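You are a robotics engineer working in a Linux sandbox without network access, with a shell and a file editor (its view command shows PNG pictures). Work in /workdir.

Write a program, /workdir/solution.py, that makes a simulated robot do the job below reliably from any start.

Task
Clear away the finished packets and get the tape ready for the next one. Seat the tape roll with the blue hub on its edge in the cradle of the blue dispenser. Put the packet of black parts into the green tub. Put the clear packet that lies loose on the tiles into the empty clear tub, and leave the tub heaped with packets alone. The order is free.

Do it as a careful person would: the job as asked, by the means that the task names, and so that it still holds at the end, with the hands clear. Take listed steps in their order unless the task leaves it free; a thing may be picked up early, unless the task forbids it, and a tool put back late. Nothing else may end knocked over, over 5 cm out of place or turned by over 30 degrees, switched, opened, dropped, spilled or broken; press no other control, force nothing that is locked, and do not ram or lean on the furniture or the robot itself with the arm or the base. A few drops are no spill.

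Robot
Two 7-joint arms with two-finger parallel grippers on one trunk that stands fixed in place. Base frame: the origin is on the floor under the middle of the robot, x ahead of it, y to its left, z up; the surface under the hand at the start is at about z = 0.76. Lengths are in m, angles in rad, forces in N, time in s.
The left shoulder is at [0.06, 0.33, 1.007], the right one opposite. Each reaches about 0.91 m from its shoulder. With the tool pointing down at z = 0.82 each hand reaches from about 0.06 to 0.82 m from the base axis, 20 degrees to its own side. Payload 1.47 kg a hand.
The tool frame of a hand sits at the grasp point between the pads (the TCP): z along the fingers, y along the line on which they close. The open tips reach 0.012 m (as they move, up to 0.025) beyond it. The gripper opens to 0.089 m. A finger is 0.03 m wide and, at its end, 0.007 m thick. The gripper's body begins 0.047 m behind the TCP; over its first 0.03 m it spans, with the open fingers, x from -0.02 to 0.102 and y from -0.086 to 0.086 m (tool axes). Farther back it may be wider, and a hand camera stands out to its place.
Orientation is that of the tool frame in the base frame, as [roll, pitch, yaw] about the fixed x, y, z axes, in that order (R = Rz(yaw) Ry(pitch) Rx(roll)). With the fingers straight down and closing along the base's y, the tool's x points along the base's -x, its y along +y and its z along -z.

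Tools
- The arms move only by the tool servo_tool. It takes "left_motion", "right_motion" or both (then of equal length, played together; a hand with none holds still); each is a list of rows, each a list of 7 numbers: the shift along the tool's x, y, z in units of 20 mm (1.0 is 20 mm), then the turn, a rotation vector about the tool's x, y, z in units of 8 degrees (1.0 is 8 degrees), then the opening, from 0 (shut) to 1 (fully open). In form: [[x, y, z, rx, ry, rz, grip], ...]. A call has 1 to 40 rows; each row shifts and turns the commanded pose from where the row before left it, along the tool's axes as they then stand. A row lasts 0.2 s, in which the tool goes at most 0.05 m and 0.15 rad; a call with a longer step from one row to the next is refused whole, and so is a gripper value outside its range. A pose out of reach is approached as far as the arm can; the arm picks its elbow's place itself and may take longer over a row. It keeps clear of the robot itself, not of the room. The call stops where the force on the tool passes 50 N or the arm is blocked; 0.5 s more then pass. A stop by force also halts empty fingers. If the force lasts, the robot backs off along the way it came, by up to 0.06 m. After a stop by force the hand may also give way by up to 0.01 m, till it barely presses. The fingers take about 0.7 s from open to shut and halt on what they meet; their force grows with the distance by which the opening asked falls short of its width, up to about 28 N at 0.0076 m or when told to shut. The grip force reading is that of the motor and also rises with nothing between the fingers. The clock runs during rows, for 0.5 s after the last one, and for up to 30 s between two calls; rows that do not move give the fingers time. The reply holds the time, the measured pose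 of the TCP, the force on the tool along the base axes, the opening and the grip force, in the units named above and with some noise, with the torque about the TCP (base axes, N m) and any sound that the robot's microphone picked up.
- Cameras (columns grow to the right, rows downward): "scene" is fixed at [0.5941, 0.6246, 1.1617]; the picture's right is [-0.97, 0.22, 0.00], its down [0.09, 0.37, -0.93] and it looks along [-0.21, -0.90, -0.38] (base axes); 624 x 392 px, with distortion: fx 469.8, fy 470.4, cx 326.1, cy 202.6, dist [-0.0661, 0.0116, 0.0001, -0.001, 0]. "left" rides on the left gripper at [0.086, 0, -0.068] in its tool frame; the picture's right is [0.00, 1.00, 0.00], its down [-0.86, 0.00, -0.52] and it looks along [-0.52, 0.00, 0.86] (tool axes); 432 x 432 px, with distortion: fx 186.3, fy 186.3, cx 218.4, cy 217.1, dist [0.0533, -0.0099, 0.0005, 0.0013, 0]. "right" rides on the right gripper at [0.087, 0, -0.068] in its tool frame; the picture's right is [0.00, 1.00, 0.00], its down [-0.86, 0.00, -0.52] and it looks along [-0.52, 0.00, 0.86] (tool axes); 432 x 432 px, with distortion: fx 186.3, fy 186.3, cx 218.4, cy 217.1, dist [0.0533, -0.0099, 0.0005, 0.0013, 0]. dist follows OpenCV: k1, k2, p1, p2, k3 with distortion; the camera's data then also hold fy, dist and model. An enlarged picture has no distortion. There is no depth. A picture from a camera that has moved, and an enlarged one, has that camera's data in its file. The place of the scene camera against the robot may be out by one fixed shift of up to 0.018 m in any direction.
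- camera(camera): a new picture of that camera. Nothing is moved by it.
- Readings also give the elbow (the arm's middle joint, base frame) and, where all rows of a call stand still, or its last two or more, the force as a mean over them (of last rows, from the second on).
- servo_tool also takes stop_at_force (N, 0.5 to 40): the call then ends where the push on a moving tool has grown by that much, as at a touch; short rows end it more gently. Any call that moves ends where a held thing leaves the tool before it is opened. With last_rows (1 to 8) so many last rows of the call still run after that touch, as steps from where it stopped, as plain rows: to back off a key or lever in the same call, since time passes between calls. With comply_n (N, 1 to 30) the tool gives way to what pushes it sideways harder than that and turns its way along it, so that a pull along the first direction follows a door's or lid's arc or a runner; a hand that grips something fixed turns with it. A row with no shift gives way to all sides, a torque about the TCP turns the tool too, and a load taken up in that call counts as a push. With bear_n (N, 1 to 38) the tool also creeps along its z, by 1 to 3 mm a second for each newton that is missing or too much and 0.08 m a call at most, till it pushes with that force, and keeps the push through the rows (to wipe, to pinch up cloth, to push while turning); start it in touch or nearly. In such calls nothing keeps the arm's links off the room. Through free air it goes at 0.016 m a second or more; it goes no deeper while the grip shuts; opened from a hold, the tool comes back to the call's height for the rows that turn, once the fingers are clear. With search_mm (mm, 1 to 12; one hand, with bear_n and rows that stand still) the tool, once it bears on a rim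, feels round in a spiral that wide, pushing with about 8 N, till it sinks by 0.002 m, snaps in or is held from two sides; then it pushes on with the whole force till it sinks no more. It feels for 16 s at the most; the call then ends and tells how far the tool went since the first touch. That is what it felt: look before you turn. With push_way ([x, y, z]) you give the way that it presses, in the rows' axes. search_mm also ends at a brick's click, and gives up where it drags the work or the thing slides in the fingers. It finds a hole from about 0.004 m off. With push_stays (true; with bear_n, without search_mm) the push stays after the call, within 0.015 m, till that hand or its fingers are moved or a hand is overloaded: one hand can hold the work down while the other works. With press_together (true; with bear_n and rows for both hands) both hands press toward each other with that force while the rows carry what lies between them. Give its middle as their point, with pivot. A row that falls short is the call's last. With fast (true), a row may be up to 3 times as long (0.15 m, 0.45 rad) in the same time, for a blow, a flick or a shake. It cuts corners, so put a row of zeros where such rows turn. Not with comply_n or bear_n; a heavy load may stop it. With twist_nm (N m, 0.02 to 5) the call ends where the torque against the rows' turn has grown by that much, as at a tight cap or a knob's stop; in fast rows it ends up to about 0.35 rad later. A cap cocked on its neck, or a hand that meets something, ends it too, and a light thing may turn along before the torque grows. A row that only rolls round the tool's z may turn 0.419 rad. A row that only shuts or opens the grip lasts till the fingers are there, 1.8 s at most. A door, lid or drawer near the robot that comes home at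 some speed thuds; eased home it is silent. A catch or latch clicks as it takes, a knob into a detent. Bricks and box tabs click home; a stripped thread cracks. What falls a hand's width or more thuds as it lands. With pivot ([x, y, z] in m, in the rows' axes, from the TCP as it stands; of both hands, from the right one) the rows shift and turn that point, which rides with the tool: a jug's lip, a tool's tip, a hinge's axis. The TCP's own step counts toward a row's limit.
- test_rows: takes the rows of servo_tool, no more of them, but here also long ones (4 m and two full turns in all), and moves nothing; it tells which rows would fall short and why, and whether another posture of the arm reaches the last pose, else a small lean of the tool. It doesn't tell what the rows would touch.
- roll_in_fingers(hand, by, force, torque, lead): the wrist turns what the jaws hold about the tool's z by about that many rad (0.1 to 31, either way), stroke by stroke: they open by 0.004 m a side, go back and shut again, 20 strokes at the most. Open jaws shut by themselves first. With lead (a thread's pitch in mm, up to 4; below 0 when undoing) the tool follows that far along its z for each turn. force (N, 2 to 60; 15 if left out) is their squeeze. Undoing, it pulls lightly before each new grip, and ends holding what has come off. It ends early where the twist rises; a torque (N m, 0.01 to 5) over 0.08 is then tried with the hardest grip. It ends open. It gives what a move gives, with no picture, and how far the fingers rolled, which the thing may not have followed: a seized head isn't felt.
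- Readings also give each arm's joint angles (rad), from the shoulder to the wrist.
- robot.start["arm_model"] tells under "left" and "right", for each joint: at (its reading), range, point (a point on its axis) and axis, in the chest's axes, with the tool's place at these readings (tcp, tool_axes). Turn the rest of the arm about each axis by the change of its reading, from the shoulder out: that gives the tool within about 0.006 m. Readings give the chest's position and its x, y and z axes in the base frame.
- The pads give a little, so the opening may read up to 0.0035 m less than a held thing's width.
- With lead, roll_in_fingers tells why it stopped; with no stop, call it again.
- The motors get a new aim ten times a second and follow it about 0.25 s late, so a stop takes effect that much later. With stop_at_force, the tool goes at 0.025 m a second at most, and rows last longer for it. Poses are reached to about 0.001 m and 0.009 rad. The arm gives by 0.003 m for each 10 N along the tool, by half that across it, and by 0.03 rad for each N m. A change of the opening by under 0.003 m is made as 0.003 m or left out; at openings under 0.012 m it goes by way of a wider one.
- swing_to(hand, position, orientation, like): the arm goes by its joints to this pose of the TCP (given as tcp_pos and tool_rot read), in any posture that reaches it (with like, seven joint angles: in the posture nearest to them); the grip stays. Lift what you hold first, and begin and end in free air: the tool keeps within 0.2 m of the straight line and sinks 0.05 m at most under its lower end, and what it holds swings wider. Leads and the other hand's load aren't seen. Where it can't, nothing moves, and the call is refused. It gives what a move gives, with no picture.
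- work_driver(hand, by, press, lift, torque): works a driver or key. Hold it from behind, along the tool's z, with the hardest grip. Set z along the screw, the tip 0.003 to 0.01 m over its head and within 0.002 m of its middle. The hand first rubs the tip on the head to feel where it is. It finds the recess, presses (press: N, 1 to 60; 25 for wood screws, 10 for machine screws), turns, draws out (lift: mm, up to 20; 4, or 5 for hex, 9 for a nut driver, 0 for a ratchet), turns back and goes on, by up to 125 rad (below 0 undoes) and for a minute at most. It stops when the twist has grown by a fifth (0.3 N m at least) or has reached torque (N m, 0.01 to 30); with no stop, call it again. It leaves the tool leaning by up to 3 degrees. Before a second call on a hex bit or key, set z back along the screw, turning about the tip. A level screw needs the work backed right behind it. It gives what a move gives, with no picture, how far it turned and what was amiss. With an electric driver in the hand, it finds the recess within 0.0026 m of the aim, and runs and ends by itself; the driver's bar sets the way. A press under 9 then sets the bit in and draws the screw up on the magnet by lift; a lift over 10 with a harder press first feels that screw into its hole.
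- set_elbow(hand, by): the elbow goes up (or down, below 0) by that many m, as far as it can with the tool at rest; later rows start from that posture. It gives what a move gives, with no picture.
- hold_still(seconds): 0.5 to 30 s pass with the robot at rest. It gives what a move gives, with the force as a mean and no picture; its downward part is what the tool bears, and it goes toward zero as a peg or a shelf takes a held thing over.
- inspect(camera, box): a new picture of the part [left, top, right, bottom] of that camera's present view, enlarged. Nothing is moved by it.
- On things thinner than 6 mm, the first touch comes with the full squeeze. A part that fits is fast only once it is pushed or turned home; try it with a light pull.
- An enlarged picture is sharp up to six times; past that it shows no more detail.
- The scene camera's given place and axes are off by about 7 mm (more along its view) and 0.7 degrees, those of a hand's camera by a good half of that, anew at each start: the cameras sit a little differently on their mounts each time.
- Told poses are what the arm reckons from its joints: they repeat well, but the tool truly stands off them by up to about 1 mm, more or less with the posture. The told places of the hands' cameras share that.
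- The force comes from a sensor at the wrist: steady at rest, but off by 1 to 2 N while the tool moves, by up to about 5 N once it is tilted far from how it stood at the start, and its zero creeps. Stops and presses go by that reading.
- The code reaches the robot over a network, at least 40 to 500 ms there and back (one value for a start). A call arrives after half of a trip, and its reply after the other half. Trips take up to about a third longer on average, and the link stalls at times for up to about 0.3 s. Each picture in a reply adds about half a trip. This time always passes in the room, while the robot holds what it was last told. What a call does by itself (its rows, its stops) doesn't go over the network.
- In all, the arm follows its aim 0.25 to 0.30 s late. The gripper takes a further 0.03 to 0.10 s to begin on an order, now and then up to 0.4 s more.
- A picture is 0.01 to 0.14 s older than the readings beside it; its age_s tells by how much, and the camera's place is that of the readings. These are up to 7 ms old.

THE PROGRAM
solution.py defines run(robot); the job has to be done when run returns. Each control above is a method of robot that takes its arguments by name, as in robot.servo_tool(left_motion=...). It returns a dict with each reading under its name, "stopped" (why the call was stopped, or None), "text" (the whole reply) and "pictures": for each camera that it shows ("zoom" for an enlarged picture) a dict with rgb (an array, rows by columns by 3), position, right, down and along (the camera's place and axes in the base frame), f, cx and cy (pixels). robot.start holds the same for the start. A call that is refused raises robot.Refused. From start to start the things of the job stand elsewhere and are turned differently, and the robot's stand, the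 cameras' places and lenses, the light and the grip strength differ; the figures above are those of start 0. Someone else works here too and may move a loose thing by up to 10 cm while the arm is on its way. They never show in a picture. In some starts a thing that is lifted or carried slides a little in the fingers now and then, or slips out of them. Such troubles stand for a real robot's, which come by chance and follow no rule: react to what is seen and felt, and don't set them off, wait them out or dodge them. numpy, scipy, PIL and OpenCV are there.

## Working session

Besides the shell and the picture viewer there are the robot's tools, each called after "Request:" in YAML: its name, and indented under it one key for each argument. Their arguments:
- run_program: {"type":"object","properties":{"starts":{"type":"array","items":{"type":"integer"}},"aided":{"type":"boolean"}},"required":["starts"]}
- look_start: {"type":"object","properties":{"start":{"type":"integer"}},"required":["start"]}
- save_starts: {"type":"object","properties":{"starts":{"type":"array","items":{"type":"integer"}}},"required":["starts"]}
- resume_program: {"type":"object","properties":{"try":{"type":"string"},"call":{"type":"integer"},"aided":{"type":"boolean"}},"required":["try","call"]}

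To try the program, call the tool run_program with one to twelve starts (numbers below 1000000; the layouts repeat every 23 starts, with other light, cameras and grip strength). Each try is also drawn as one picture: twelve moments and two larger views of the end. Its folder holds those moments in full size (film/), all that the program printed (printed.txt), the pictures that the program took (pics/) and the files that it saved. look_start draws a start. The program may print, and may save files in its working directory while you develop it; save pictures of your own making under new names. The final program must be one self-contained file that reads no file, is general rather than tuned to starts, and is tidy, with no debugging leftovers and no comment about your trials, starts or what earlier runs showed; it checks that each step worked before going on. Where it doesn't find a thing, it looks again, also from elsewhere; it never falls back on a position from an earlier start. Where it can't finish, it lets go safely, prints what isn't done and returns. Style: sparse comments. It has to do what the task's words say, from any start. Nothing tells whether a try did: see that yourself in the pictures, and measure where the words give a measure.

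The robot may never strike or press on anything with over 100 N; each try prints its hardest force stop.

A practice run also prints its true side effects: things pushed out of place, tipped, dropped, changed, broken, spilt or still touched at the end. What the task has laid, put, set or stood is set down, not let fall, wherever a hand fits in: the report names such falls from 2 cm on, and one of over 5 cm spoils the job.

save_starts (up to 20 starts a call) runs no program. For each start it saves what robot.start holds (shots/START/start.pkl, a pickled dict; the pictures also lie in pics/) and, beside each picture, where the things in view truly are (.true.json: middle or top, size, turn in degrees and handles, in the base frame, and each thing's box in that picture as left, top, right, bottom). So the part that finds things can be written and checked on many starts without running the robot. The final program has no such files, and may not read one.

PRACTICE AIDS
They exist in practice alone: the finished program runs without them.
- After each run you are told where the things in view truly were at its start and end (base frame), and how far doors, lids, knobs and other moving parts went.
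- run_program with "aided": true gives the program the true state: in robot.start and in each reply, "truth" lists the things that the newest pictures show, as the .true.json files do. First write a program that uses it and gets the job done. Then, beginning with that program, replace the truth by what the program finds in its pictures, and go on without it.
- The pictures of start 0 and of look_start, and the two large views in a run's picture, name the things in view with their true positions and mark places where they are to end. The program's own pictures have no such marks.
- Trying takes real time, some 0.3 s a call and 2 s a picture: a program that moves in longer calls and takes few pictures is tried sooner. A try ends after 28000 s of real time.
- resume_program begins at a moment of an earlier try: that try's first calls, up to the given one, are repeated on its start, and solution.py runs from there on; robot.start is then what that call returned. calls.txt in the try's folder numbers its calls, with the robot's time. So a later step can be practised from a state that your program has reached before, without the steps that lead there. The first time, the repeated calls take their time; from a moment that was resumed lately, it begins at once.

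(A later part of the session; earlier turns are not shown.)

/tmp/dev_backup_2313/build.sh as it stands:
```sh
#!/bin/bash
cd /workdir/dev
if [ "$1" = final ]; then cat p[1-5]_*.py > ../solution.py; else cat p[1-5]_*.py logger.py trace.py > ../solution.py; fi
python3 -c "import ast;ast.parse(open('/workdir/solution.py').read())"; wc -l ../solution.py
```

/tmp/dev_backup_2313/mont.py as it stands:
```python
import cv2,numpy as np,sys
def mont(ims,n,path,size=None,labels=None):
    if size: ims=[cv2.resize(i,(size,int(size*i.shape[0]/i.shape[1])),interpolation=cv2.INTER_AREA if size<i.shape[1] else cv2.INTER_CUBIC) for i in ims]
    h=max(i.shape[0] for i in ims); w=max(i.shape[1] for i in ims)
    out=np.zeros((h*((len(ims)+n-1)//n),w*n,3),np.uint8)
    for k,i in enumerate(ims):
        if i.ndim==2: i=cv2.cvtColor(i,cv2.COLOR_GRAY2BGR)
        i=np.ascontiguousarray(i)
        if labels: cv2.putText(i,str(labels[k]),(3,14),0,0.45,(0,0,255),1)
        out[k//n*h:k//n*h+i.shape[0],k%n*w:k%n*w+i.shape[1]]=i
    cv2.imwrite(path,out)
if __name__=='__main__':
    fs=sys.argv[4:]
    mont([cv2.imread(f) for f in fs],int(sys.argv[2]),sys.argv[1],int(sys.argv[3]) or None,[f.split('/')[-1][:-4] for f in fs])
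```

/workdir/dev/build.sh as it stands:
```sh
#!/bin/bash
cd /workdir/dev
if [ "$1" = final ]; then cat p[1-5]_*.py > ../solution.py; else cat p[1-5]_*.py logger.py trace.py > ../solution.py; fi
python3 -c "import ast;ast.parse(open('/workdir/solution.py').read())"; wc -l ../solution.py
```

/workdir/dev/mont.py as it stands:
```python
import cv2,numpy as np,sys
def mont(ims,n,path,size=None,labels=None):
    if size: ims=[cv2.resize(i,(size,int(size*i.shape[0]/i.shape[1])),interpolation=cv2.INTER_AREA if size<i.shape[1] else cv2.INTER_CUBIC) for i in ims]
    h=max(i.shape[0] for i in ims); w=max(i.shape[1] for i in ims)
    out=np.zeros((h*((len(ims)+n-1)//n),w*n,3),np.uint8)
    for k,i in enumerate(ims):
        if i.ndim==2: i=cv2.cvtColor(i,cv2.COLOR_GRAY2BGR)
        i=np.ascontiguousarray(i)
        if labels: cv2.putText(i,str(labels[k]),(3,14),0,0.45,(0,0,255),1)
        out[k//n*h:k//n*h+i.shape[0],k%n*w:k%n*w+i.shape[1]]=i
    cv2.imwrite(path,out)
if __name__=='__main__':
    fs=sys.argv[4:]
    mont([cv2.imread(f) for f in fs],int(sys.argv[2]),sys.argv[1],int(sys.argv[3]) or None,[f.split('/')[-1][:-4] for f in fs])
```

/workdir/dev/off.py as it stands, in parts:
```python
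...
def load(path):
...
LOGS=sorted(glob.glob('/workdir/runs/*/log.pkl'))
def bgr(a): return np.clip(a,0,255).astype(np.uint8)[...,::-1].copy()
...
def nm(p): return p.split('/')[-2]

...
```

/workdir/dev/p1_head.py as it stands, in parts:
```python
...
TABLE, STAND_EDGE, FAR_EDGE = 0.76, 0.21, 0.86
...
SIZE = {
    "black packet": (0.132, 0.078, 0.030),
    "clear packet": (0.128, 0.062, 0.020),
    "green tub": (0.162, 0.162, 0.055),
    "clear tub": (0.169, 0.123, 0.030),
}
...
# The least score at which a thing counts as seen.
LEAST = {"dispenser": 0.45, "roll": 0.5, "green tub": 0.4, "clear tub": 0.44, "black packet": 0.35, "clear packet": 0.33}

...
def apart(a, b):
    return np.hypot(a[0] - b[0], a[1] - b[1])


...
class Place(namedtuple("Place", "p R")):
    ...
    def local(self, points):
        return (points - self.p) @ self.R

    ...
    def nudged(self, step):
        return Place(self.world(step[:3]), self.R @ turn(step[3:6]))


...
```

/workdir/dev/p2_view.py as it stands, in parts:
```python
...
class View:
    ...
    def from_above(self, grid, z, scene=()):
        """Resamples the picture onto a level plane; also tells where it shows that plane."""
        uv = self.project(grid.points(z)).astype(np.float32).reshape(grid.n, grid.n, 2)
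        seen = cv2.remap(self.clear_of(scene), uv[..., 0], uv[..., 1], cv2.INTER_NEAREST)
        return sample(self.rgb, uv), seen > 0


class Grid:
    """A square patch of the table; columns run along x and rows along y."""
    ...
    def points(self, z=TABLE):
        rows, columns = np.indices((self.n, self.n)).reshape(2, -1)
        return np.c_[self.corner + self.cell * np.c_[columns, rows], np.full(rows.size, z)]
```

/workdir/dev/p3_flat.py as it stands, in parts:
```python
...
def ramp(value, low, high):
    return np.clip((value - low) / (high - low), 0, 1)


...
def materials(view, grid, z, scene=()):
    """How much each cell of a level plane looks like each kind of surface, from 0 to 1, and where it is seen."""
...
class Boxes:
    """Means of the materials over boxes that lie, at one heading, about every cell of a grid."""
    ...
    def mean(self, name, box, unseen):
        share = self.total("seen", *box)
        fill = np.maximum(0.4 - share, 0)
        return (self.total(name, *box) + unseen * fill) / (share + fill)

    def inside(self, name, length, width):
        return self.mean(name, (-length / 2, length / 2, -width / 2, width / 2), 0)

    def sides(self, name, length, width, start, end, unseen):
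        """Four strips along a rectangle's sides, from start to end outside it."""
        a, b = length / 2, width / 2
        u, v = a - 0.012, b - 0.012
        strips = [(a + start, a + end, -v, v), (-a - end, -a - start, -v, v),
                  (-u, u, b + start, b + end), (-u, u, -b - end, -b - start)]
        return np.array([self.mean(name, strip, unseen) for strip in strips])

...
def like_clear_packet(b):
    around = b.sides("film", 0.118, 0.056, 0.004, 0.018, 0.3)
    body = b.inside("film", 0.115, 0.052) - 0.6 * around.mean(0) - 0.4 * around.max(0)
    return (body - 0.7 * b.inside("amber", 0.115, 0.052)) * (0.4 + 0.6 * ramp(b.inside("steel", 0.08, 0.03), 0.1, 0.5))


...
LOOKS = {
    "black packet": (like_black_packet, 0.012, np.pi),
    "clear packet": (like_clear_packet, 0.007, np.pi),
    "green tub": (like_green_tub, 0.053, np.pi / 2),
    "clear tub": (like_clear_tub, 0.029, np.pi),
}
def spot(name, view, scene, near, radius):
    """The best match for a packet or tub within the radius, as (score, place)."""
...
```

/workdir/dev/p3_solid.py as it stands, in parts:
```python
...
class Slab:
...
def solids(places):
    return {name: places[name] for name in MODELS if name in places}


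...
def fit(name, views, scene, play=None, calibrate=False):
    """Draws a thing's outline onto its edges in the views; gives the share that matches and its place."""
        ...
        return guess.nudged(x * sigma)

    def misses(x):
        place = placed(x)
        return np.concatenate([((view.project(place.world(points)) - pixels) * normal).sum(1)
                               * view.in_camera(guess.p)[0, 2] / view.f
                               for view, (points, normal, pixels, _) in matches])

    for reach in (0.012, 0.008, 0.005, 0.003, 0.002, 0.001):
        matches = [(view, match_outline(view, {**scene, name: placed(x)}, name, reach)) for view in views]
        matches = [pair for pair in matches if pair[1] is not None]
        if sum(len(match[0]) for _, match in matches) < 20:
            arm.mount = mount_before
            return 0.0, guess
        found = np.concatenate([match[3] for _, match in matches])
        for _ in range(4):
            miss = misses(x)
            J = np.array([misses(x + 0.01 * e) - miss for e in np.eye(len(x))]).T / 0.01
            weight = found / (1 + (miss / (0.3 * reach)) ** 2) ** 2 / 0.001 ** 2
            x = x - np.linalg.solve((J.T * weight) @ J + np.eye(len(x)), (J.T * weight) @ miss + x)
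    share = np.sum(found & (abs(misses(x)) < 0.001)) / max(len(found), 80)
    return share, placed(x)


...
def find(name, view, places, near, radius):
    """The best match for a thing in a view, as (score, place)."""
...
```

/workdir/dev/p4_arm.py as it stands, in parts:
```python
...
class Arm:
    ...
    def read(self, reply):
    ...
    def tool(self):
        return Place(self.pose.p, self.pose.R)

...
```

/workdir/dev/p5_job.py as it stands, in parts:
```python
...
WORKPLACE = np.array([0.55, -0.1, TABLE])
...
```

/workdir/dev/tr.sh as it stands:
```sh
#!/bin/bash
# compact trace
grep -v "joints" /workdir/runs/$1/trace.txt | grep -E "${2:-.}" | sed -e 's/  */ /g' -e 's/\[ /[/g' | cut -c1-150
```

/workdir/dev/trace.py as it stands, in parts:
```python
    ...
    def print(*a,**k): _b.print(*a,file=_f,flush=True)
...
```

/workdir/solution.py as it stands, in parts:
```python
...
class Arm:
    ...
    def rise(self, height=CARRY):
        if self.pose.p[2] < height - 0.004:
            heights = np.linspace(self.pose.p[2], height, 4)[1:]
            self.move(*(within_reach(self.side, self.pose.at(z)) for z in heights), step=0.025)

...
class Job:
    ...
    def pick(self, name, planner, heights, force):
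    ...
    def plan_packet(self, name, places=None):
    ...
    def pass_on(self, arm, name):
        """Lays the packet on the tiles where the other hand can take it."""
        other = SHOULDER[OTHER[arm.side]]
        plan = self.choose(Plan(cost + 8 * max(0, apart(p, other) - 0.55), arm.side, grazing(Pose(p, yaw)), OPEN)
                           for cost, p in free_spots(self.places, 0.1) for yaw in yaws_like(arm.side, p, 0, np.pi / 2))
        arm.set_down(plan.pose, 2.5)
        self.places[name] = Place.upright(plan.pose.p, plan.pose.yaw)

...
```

```bash
cd /workdir/dev && python3 - <<'EOF'
def sub(f,a,b,n=1):
    s=open(f).read(); assert s.count(a)>=1,(f,a); open(f,'w').write(s.replace(a,b) if n==0 else s.replace(a,b,n))
sub('p3_solid.py','''    for reach in (0.012, 0.008, 0.005, 0.003, 0.002, 0.001):
''','''    exact = calibrate or arm.mount.any()
    for reach in (0.012, 0.008, 0.005, 0.003, 0.002, 0.001)[:6 if exact else 4]:
''')
sub('p3_solid.py','abs(misses(x)) < 0.001)','abs(misses(x)) < (0.001 if exact else 0.0025))')
EOF
cat > /tmp/v.py <<'EOF'
exec(open('/workdir/dev/off.py').read())
A=[];B=[]
for p in [p for p in LOGS if nm(p)[:3] in('016','017','018')]:
    V=load(p)
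    for v in [v for v in V if v.tag=='see dispenser' and v.zoom][:5]:
        d=v.T['dispenser']; s,pl=fit('dispenser',[v],{'dispenser':d}); f,_=fit('dispenser',[v],{'dispenser':d.nudged([-0.064,0,0,0,0,np.pi])})
        A.append((s,f,s-f,apart(pl.p,d.p)*1000))
    for v in [v for v in V if v.tool.p[2]>1.1][:2]:
        s,pl=find('dispenser',v,{},WORKPLACE,0.5); d=v.T['dispenser']
        s2,p2=find('roll',v,{'dispenser':d},WORKPLACE,0.5)
        B.append((s,pl and apart(pl.p,d.p)*1000 or 999,s2,p2 and apart(p2.p,v.T['roll'].p)*1000 or 999))
print(np.percentile(A,[0,5,50,100],axis=0).round(2)); B=np.array(B).round(2); print(np.percentile(B,[0,5,50,100],axis=0).round(2)); print(B[(B[:,1]>25)|(B[:,3]>25)|(B[:,2]<.5)])
EOF
python3 /tmp/v.py
```

```text
[[0.6  0.37 0.1  0.14]
 [0.66 0.4  0.18 1.26]
 [0.89 0.49 0.4  4.03]
 [1.   0.65 0.57 8.49]]
[[  0.19   0.66   0.14   1.05]
 [  0.43   1.31   0.38   2.31]
 [  0.88   4.78   0.75   8.57]
 [  1.   143.19   0.9  532.59]]
[[  0.79   3.94   0.48 201.17]
 [  0.93   5.18   0.48  18.34]
 [  0.32 143.19   0.59   4.4 ]
 [  0.53  13.85   0.72  42.99]
 [  0.79   4.02   0.39  18.44]
 [  0.56  11.07   0.46  25.82]
 [  0.68   6.8    0.14   6.06]
 [  0.19  59.41   0.49   8.69]
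 [  0.8    5.73   0.25 532.59]]
```

```bash
cd /workdir/dev && cat > evalfalse.py <<'EOF'
exec(open('/workdir/dev/off.py').read())
from collections import defaultdict
R=defaultdict(list); mat0=materials
def hide(name,T):
    def m(view,grid,z,scene=()):
        maps,seen=mat0(view,grid,z,scene)
        if maps is None: return maps,seen
        q=abs(T[name].local(grid.points())[:,:2]); gone=(q<np.array(SIZE[name][:2])/2+0.03).all(1).reshape(seen.shape)
        return {k:v*~gone for k,v in maps.items()},seen
    return m
for p in [p for p in LOGS if nm(p)[:3] in sys.argv[1:]]:
    V=load(p)
    for v in V: v.arm.front=v.T.get('dispenser',V[-1].T['dispenser']).p[0]-.442
    for k,v in enumerate(V):
        if v.zoom or v.width<0.02 or len(v.T)<6: continue
        sv=v.tool.p[2]>1.0
        if sv and abs(v.tool.p[1])>0.5: continue
        for n in LOOKS:
            if sv or v.tag=='see '+n and 'packet' in n:
                globals()['materials']=hide(n,v.T)
                s,pl=spot(n,v,solids(v.T),WORKPLACE if sv else v.T[n].p,0.5 if sv else 0.15)
                if pl: R[n,sv].append((round(s,2),nm(p)[4:],k,pl.p[:2].round(2).tolist()))
for k in R: print(k,len(R[k]),sorted(R[k])[::-1][:7])
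EOF
python3 evalfalse.py 016 018
```

```text
('black packet', np.True_) 44 [(0.51, 'start5', 4, [0.64, -0.38]), (0.34, 'start10', 1, [0.74, 0.35]), (0.31, 'start5', 26, [0.65, -0.37]), (0.26, 'start5', 1, [0.63, -0.37]), (0.25, 'start12', 0, [0.49, -0.23]), (0.24, 'start5', 0, [0.63, -0.35]), (0.24, 'start15', 3, [0.36, -0.12])]
('clear packet', np.True_) 44 [(0.45, 'start5', 3, [0.8, 0.15]), (0.44, 'start8', 0, [0.82, 0.13]), (0.41, 'start8', 34, [0.82, 0.13]), (0.39, 'start10', 1, [0.81, 0.15]), (0.35, 'start6', 1, [0.81, 0.15]), (0.32, 'start8', 39, [0.79, 0.14]), (0.3, 'start8', 3, [0.79, 0.14])]
('green tub', np.True_) 44 [(0.35, 'start14', 0, [0.73, -0.12]), (0.34, 'start7', 1, [0.74, -0.12]), (0.33, 'start9', 1, [0.77, -0.12]), (0.33, 'start8', 44, [0.74, -0.24]), (0.33, 'start8', 0, [0.78, -0.12]), (0.33, 'start6', 1, [0.78, -0.12]), (0.33, 'start5', 25, [0.74, -0.24])]
('clear tub', np.True_) 44 [(0.48, 'start12', 0, [0.7, -0.06]), (0.47, 'start8', 3, [0.61, -0.26]), (0.46, 'start6', 22, [0.75, -0.05]), (0.45, 'start15', 1, [0.68, -0.08]), (0.44, 'start38', 1, [0.68, -0.09]), (0.43, 'start6', 23, [0.75, -0.06]), (0.41, 'start28', 3, [0.77, -0.09])]
('black packet', np.False_) 42 [(0.37, 'start6', 13, [0.3, -0.16]), (0.36, 'start9', 13, [0.3, -0.29]), (0.31, 'start6', 12, [0.29, -0.17]), (0.26, 'start9', 12, [0.3, -0.24]), (0.18, 'start6', 11, [0.3, -0.18]), (0.17, 'start7', 14, [0.29, 0.04]), (0.14, 'start14', 10, [0.29, -0.18])]
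('clear packet', np.False_) 46 [(0.28, 'start6', 20, [0.59, 0.08]), (0.22, 'start6', 24, [0.79, 0.08]), (0.18, 'start7', 20, [0.58, 0.11]), (0.18, 'start28', 20, [0.75, 0.06]), (0.18, 'start10', 18, [0.62, 0.01]), (0.14, 'start14', 25, [0.57, 0.16]), (0.11, 'start14', 24, [0.57, 0.17])]
```

```bash
cd /workdir/dev && cat > /tmp/v.py <<'EOF'
exec(open('/workdir/dev/off.py').read())
ims=[]
def feats(v,pl):
    g=Grid(pl.p,0.2,0.0035); maps,seen=materials(v,g,TABLE+.007,solids(v.T)); b=Boxes(maps,seen,g,pl.yaw); c=g.n//2
    return [like_clear_packet(b)[c,c]]+[b.inside(*a)[c,c] for a in (('film',.115,.052),('amber',.115,.052),('amber',.2,.14),('steel',.08,.03))]+[b.sides('film',.118,.056,.004,.018,.3)[:,c,c].max(),b.sides('film',.118,.056,.004,.018,.3)[:,c,c].mean()]
T_=[];F_=[]
for p in [p for p in LOGS if nm(p)[:3] in('016','017','018')]:
    V=load(p)
    for k,v in enumerate(V):
        if v.zoom or v.width<0.02 or len(v.T)<6: continue
        sv=v.tool.p[2]>1.0
        if sv and abs(v.tool.p[1])>0.5: continue
        if (sv and v.t<30) or v.tag=='see clear packet':
            s,pl=spot('clear packet',v,solids(v.T),v.T['clear packet'].p,0.02)
            if pl: T_.append(feats(v,pl))
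        if sv or v.tag in('see clear tub','see clear packet'):
            s,pl=spot('clear packet',v,solids(v.T),v.T['dispenser'].p+[.11,.344,0],0.09)
            if s>0.2:
                F_.append(feats(v,pl))
                if s>0.36 and len(ims)<8:
                    g=Grid(pl.p,0.15,0.001); rgb,seen=v.from_above(g,TABLE+.007); ims.append(bgr(rgb*(0.5+0.5*seen[...,None])))
print('score film amber amberwide steel armax armean')
print(len(T_),np.percentile(T_,[0,5,50,95,100],axis=0).round(2)); print(len(F_),np.percentile(F_,[0,5,50,95,100],axis=0).round(2)); F_=np.array(F_); print(F_[np.argsort(-F_[:,0])[:8]].round(2))
mont(ims,4,'/tmp/a.png')
EOF
python3 /tmp/v.py
```

```text
score film amber amberwide steel armax armean
113 [[ 0.21  0.3   0.    0.    0.21  0.   -0.  ]
 [ 0.47  0.5   0.    0.    0.43  0.    0.  ]
 [ 0.7   0.73  0.    0.    0.8   0.01  0.  ]
 [ 0.86  0.89  0.01  0.    0.95  0.24  0.08]
 [ 0.89  0.95  0.01  0.    0.96  0.3   0.15]]
63 [[0.2  0.48 0.01 0.   0.31 0.25 0.09]
 [0.2  0.6  0.08 0.02 0.55 0.3  0.12]
 [0.31 0.92 0.22 0.11 0.81 0.54 0.22]
 [0.58 0.99 0.38 0.18 0.99 1.   0.39]
 [0.6  0.99 0.57 0.4  1.   1.   0.41]]
[[0.6  0.94 0.17 0.04 0.81 0.31 0.15]
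 [0.58 0.92 0.13 0.06 0.87 0.3  0.2 ]
 [0.58 0.92 0.13 0.05 0.86 0.3  0.21]
 [0.58 0.86 0.09 0.02 0.74 0.3  0.16]
 [0.58 0.91 0.12 0.05 0.86 0.3  0.22]
 [0.53 0.86 0.24 0.08 0.82 0.25 0.12]
 [0.47 0.92 0.33 0.09 0.95 0.3  0.16]
 [0.47 0.96 0.4  0.12 0.93 0.3  0.15]]
```

View /tmp/a.png

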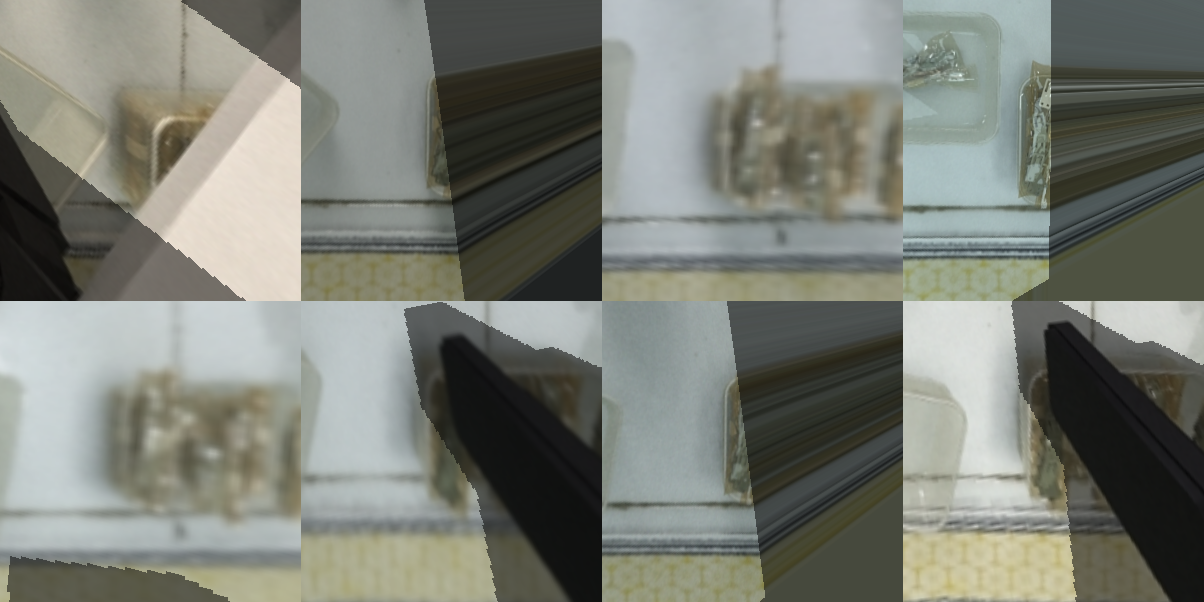

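```bash
cd /workdir/dev && python3 - <<'EOF'
def sub(f,a,b,n=1):
    s=open(f).read(); assert s.count(a)>=1,(f,a); open(f,'w').write(s.replace(a,b) if n==0 else s.replace(a,b,n))
sub('p3_flat.py','''    return (body - 0.7 * b.inside("amber", 0.115, 0.052)) * (0.4 + 0.6 * ramp(b.inside("steel", 0.08, 0.03), 0.1, 0.5))
''','''    heaped = ramp(b.inside("amber", 0.115, 0.052), 0.04, 0.14)
    return body * (1 - heaped) * (0.4 + 0.6 * ramp(b.inside("steel", 0.08, 0.03), 0.1, 0.5))
''')
sub('p1_head.py','"black packet": 0.35, "clear packet": 0.33','"black packet": 0.42, "clear packet": 0.3')
EOF
python3 evalfalse.py 016 018 | grep "clear packet"
./build.sh; cat >> ../solution.py <<'EOF'

_ca=Job.clear_away; _seen=set()
def _forced(self,name):
    if name in _seen: return _ca(self,name)
    _seen.add(name)
    arm,_=self.pick(name, lambda: self.plan_packet(name), (0.16, 0.065), 5); arm.rise(); self.pass_on(arm,name)
    del self.places[name]
Job.clear_away=_forced
EOF
```

```text
('clear packet', np.True_) 44 [(0.41, 'start10', 1, [0.81, 0.15]), (0.3, 'start6', 1, [0.81, 0.16]), (0.28, 'start8', 54, [0.51, -0.25]), (0.28, 'start4', 3, [0.85, -0.33]), (0.26, 'start15', 3, [0.86, -0.3]), (0.25, 'start8', 0, [0.82, 0.16]), (0.24, 'start8', 3, [0.79, 0.14])]
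('clear packet', np.False_) 46 [(0.28, 'start6', 20, [0.59, 0.08]), (0.18, 'start7', 20, [0.58, 0.11]), (0.18, 'start28', 20, [0.75, 0.06]), (0.18, 'start10', 18, [0.62, 0.01]), (0.14, 'start14', 25, [0.57, 0.16]), (0.11, 'start14', 24, [0.57, 0.17]), (0.1, 'start6', 19, [0.64, 0.07])]
1319 ../solution.py
```

Request:
run_program:
  starts: [23,24,25,26]
  aided: true

```text
start 23: the program ran to its end; ended at 244 s after 146 calls; force stops 0; side effects: none; picture: runs/019_start23/film.png
truly, at the start (base frame, m): tape roll middle [0.599, -0.315, 0.806], turned 24.0 degrees; tape dispenser cradle top [0.73, -0.22, 0.772], turned -90.0 degrees; sleeve packet middle [0.364, -0.437, 0.774], turned -164.0 degrees; green tub middle [0.465, 0.08, 0.787], turned -76.0 degrees; clear tab packet middle [0.554, -0.092, 0.769], turned -134.0 degrees; clear five-packet tub middle [0.658, 0.125, 0.775], turned -90.0 degrees
truly, at the end (base frame, m): tape roll middle [0.73, -0.219, 0.818], turned 90.0 degrees; tape dispenser cradle top [0.73, -0.22, 0.772], turned -90.0 degrees; sleeve packet middle [0.465, 0.082, 0.78]; green tub middle [0.465, 0.08, 0.787], turned -76.0 degrees; clear tab packet middle [0.657, 0.132, 0.773]; clear five-packet tub middle [0.658, 0.125, 0.775], turned -90.0 degrees
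truly, parts that move: carton flap turns from 0 (shut) to 80 (open) degrees: -0.1 at the start, -0.1 to -0.1 on the way, -0.1 at the end
135.0 MOVED clear packet [ 0.554 -0.092  0.76 ] [ 0.51  -0.069  0.76 ] at see clear packet
136.8 clear packet: the clear packet has moved
243.6 Done: both packets are in their tubs and the roll is seated.
243.6 END cpu 17

start 24: the program ran to its end; ended at 279 s after 174 calls; force stops 0; side effects: none; picture: runs/019_start24/film.png
truly, at the start (base frame, m): tape roll middle [0.614, -0.184, 0.806], turned 38.0 degrees; tape dispenser cradle top [0.73, -0.12, 0.772], turned -90.0 degrees; sleeve packet middle [0.392, -0.147, 0.774], turned 8.0 degrees; green tub middle [0.382, 0.1, 0.787], turned -141.0 degrees; clear tab packet middle [0.638, -0.038, 0.769], turned 71.0 degrees; clear five-packet tub middle [0.612, 0.202, 0.775], turned 7.0 degrees; blue tape dispenser middle [0.73, -0.152, 0.798], turned -90.0 degrees
truly, at the end (base frame, m): tape roll middle [0.729, -0.119, 0.818], turned 90.0 degrees; tape dispenser cradle top [0.73, -0.12, 0.772], turned -90.0 degrees; sleeve packet middle [0.384, 0.095, 0.779]; green tub middle [0.382, 0.1, 0.787], turned -141.0 degrees; clear tab packet middle [0.617, 0.199, 0.773]; clear five-packet tub middle [0.612, 0.202, 0.775], turned 7.0 degrees
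truly, parts that move: carton flap turns from 0 (shut) to 80 (open) degrees: -0.1 at the start, -0.1 to -0.1 on the way, -0.1 at the end
 41.2 MOVED black packet [ 0.392 -0.147  0.76 ] [ 0.404 -0.15   0.76 ] at see black packet
 41.2 MOVED black packet [ 0.404 -0.15   0.76 ] [ 0.44  -0.158  0.76 ] at see black packet
 43.0 MOVED black packet [ 0.44  -0.158  0.76 ] [ 0.476 -0.168  0.76 ] at see black packet
278.9 Done: both packets are in their tubs and the roll is seated.
278.9 END cpu 18

start 25: the program ran to its end; ended at 279 s after 167 calls; force stops 0; side effects: none; picture: runs/019_start25/film.png
truly, at the start (base frame, m): tape roll middle [0.509, -0.278, 0.806], turned -109.0 degrees; tape dispenser cradle top [0.68, -0.17, 0.772], turned -90.0 degrees; sleeve packet middle [0.317, -0.351, 0.774], turned 50.0 degrees; green tub middle [0.326, 0.14, 0.787], turned -154.0 degrees; clear tab packet middle [0.497, -0.035, 0.769], turned -62.0 degrees; clear five-packet tub middle [0.581, 0.129, 0.775], turned 102.0 degrees; blue tape dispenser middle [0.68, -0.202, 0.798], turned -90.0 degrees
truly, at the end (base frame, m): tape roll middle [0.68, -0.169, 0.818], turned -90.0 degrees; tape dispenser cradle top [0.68, -0.17, 0.772], turned -90.0 degrees; sleeve packet middle [0.322, 0.147, 0.778]; green tub middle [0.326, 0.14, 0.787], turned -154.0 degrees; clear tab packet middle [0.582, 0.129, 0.775]; clear five-packet tub middle [0.581, 0.129, 0.775], turned 102.0 degrees
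truly, parts that move: carton flap turns from 0 (shut) to 80 (open) degrees: -0.1 at the start, -0.1 to -0.1 on the way, -0.1 at the end; left goods cupboard door turns from 0 (shut) to 100 (open) degrees: 0 at the start, 0 to 0 on the way, 0 at the end
278.9 Done: both packets are in their tubs and the roll is seated.
278.9 END cpu 17

start 26: the program ran to its end; ended at 336 s after 194 calls; force stops 0; side effects: none; picture: runs/019_start26/film.png
truly, at the start (base frame, m): tape roll middle [0.642, -0.273, 0.806], turned -94.0 degrees; tape dispenser cradle top [0.73, -0.12, 0.772], turned -90.0 degrees; sleeve packet middle [0.381, -0.049, 0.774], turned 138.0 degrees; green tub middle [0.459, 0.193, 0.787], turned 17.0 degrees; clear tab packet middle [0.605, 0.009, 0.769], turned -76.0 degrees; clear five-packet tub middle [0.658, 0.225, 0.775], turned -90.0 degrees; brown tab packet middle [0.787, 0.215, 0.795], turned -83.0 degrees
truly, at the end (base frame, m): tape roll middle [0.729, -0.12, 0.818], turned 90.0 degrees; tape dispenser cradle top [0.73, -0.12, 0.772], turned -90.0 degrees; sleeve packet middle [0.457, 0.189, 0.779]; green tub middle [0.459, 0.192, 0.787], turned 17.0 degrees; clear tab packet middle [0.664, 0.22, 0.772]; clear five-packet tub middle [0.66, 0.226, 0.775], turned -90.0 degrees
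truly, parts that move: carton flap turns from 0 (shut) to 80 (open) degrees: -0.1 at the start, -0.1 to -0.1 on the way, -0.1 at the end
248.3 roll: stopped in row 4 (right hand): the held thing left the tool; the commanded pose is now the measured one
250.1 MOVED roll [ 0.653 -0.13   0.806] [0.662 0.062 0.806] at see roll
251.4 MOVED roll [0.662 0.062 0.806] [0.665 0.124 0.806] at survey
335.8 Done: both packets are in their tubs and the roll is seated.
335.8 END cpu 20
```

```bash
cd /workdir/dev && for r in 23 24 25 26; do echo "== $r"; ./tr.sh 019_start$r 'JAWS 0.000|PASSON|find (black|clear) packet' | awk '/PASSON/{p=1} /JAWS/{print; if(p==1)p=0; next} p==1{print}' | cut -c1-100; done; ./tr.sh 019_start26 | awk '$1>240 && $1<315' | grep -v SWING
```

```text
== 23
 51.3 JAWS 0.000 w 0.0064
 53.3 PASSON
 86.7 find black packet l z1.06 #17 0.87 [0.383 -0.138 0.76 ] -268 err [-0.4 6.4 0. ] -1
 86.7 find black packet r z1.06 #17 0.88 [0.384 -0.139 0.76 ] 88 err [0.3 6.8 0. ] -6
 91.2 find black packet r z0.95 #18 0.81 [0.378 -0.137 0.76 ] -265 err [-1.6 0.8 0. ] 1
 93.1 find black packet r z0.85 #19 0.80 [0.378 -0.137 0.76 ] -265 err [-1.6 0.8 0. ] 2
 96.7 find black packet r z0.79 #20 0.80 [0.378 -0.139 0.76 ] 90 err [0.4 0.6 0. ] -3
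 99.9 JAWS 0.000 w 0.0052
158.4 JAWS 0.000 w 0.0036
192.4 JAWS 0.000 w 0.0248
== 24
 53.4 JAWS 0.000 w 0.0056
 55.3 PASSON
 87.0 find black packet l z1.06 #20 0.89 [0.415 -0.119 0.76 ] 85 err [5.5 2.4 0. ] 3
 87.0 find black packet r z1.06 #20 0.96 [0.417 -0.114 0.76 ] 82 err [0.2 4.5 0. ] 1
 90.9 find black packet r z0.95 #21 0.84 [0.414 -0.113 0.76 ] 80 err [0.1 0.5 0. ] -2
 92.9 find black packet r z0.85 #22 0.86 [0.412 -0.113 0.76 ] 80 err [0. -1.5 0. ] -2
 96.6 find black packet r z0.79 #23 0.82 [0.41 -0.119 0.76 ] 80 err [6. -1.7 0. ] -2
 99.3 JAWS 0.000 w 0.0048
145.8 JAWS 0.000 w 0.0060
147.9 PASSON
176.0 find clear packet l z1.08 #35 0.50 [0.468 -0.111 0.76 ] 70 err [1. -3.1 0. ] -3
176.0 find clear packet r z1.08 #35 0.01 [0.757 -0.31 0.76 ] 0 err [107.7 330.9 0. ] -73
183.8 find clear packet l z0.95 #36 0.52 [0.47 -0.112 0.76 ] 68 err [1.2 -1.1 0. ] -5
185.7 find clear packet l z0.85 #37 0.56 [0.47 -0.11 0.76] 68 err [-0.8 -0.9 0. ] -5
189.4 find clear packet l z0.79 #38 0.56 [0.471 -0.113 0.76 ] 65 err [1.4 0.8 0. ] -8
191.7 JAWS 0.000 w 0.0027
227.0 JAWS 0.000 w 0.0252
== 25
 49.3 JAWS 0.000 w 0.0068
 52.0 PASSON
 85.6 find black packet l z1.06 #18 0.64 [0.39 -0.105 0.76 ] 22 err [-6.1 -2.8 0. ] 13
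 85.6 find black packet r z1.06 #18 0.77 [0.382 -0.109 0.76 ] 5 err [1.9 -0.4 0. ] -4
 89.7 find black packet r z0.95 #19 0.69 [0.384 -0.109 0.76 ] 8 err [-0.1 -0.4 0. ] -2
 92.3 find black packet r z0.85 #20 0.65 [0.384 -0.109 0.76 ] 8 err [-0.1 -0.4 0. ] -2
 95.8 find black packet r z0.79 #21 0.62 [0.38 -0.111 0.76 ] 5 err [4. 1.3 0. ] -4
102.2 JAWS 0.000 w 0.0072
145.8 JAWS 0.000 w 0.0040
147.7 PASSON
174.5 find clear packet l z1.08 #32 0.41 [0.381 -0.128 0.76 ] 88 err [-11.3 -2.4 0. ] -12
174.5 find clear packet r z1.08 #32 0.03 [0.861 -0.333 0.76 ] -260 err [269.6 437.8 0. ] 1
178.6 find clear packet r z0.95 #33 0.55 [0.384 -0.138 0.76 ] -265 err [-1.2 -1.3 0. ] -5
180.4 find clear packet r z0.85 #34 0.54 [0.382 -0.14 0.76 ] -265 err [0.7 -3.5 0. ] -5
183.9 find clear packet r z0.79 #35 0.59 [0.382 -0.138 0.76 ] -265 err [-1.3 -3.3 0. ] -5
186.1 JAWS 0.000 w 0.0029
227.6 JAWS 0.000 w 0.0249
== 26
 55.9 JAWS 0.000 w 0.0065
 57.9 PASSON
 86.7 find black packet l z1.06 #18 0.90 [0.384 -0.145 0.76 ] -268 err [-2.6 3.8 0. ] -1
 86.7 find black packet r z1.06 #18 0.96 [0.384 -0.145 0.76 ] -268 err [-2.6 3.8 0. ] -1
 91.5 find black packet r z0.95 #19 0.76 [0.381 -0.143 0.76 ] -265 err [-4.5 1.8 0. ] 2
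 93.6 find black packet r z0.85 #20 0.78 [0.381 -0.143 0.76 ] -265 err [-4.5 1.8 0. ] 1
 97.2 find black packet r z0.79 #21 0.61 [0.383 -0.135 0.76 ] 82 err [-12.4 3.3 0. ] -11
103.8 JAWS 0.000 w 0.0065
149.8 JAWS 0.000 w 0.0049
151.8 PASSON
180.7 find clear packet l z1.08 #32 0.48 [0.367 -0.207 0.76 ] 65 err [64.3 -11.4 0. ] -30
180.7 find clear packet r z1.08 #32 0.01 [0.414 -0.218 0.76 ] -200 err [78.8 34.1 0. ] 66
189.9 find clear packet l z0.95 #33 0.64 [0.375 -0.139 0.76 ] 90 err [-2.9 1.6 0. ] -4
198.0 find clear packet l z0.95 #34 0.64 [0.375 -0.139 0.76 ] 90 err [-2.9 1.6 0. ] -4
200.0 find clear packet l z0.85 #35 0.65 [0.375 -0.137 0.76 ] 90 err [-4.9 1.8 0. ] -4
203.9 find clear packet l z0.79 #36 0.60 [0.371 -0.133 0.76 ] 90 err [-9.2 -1.9 0. ] -4
206.4 JAWS 0.000 w 0.0027
243.4 JAWS 0.000 w 0.0248
280.9 JAWS 0.000 w 0.0251
241.0 FEEL short by 1.3 z 0.8526 [0.0, 0.0, 0.4]
241.0 find roll r z0.85 #42 0.88 [0.643 -0.274 0.807] 86 err [0.5 0.5 0.6] 0
243.4 JAWS 0.000 w 0.0248
248.3 PRINT roll: stopped in row 4 (right hand): the held thing left the tool; the commanded pose is now the measured one
250.1 PRINT MOVED roll [0.653 -0.13 0.806] [0.662 0.062 0.806] at see roll
250.1 JAWS 0.030 w 0.0300
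250.1 ATTEND roll
251.4 PRINT MOVED roll [0.662 0.062 0.806] [0.665 0.124 0.806] at survey
262.5 find roll l z1.02 #44 0.85 [0.669 0.122 0.803] 88 err [1.6 3.7 -2.7] 1
262.5 find roll r z1.02 #44 0.19 [0.735 -0.12 0.827] -263 err [239.7 82.5 20.7] 10
266.5 find roll r z0.96 #45 0.98 [0.665 0.126 0.807] 88 err [-1.7 -0.2 0.6] 1
271.0 find roll r z0.97 #46 0.96 [0.666 0.124 0.806] 88 err [-0.5 1.4 -0. ] 1
273.1 find roll r z0.91 #47 0.94 [0.666 0.124 0.806] 88 err [-0.4 0.8 0.3] 1
273.1 PLAN roll right c0.6 [0.665 0.103 0.846] yaw -1.61 lean [0.012 0.32 ] op 0.066
278.4 FEEL short by -2.9 z 0.8436 [0.1, -0.3, -0.1]
278.4 find roll r z0.84 #48 0.93 [0.666 0.125 0.806] 88 err [-0.6 0.6 0.5] 1
280.9 JAWS 0.000 w 0.0251
287.0 find dispenser r z0.93 #49 0.91 [0.731 -0.119 0.76 ] -269 err [0.6 -0.7 0. ] 1
289.0 find dispenser r z0.94 #50 0.85 [0.73 -0.121 0.76 ] -269 err [-1. -0.5 0. ] 1
289.0 HELD [8.5 0.3 45.7] [0.009 1. 0.002] err [0.8 -1.1 0.3] -1
296.2 FEEL short by -1.1 z 0.8868 [0.0, 0.2, -0.3]
301.3 FEEL short by 6.6 z 0.8615 [0.1, -0.1, 0.6]
302.9 JAWS 0.045 w 0.0448
308.4 find dispenser r z0.96 #52 0.96 [0.73 -0.12 0.76] -269 err [0.4 0.1 0. ] 1
308.4 find roll r z0.96 #53 0.96 [0.729 -0.119 0.818] -269 err [0.7 -0.2 0.5] 1
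308.4 -> roll True
308.4 ATTEND black packet
```

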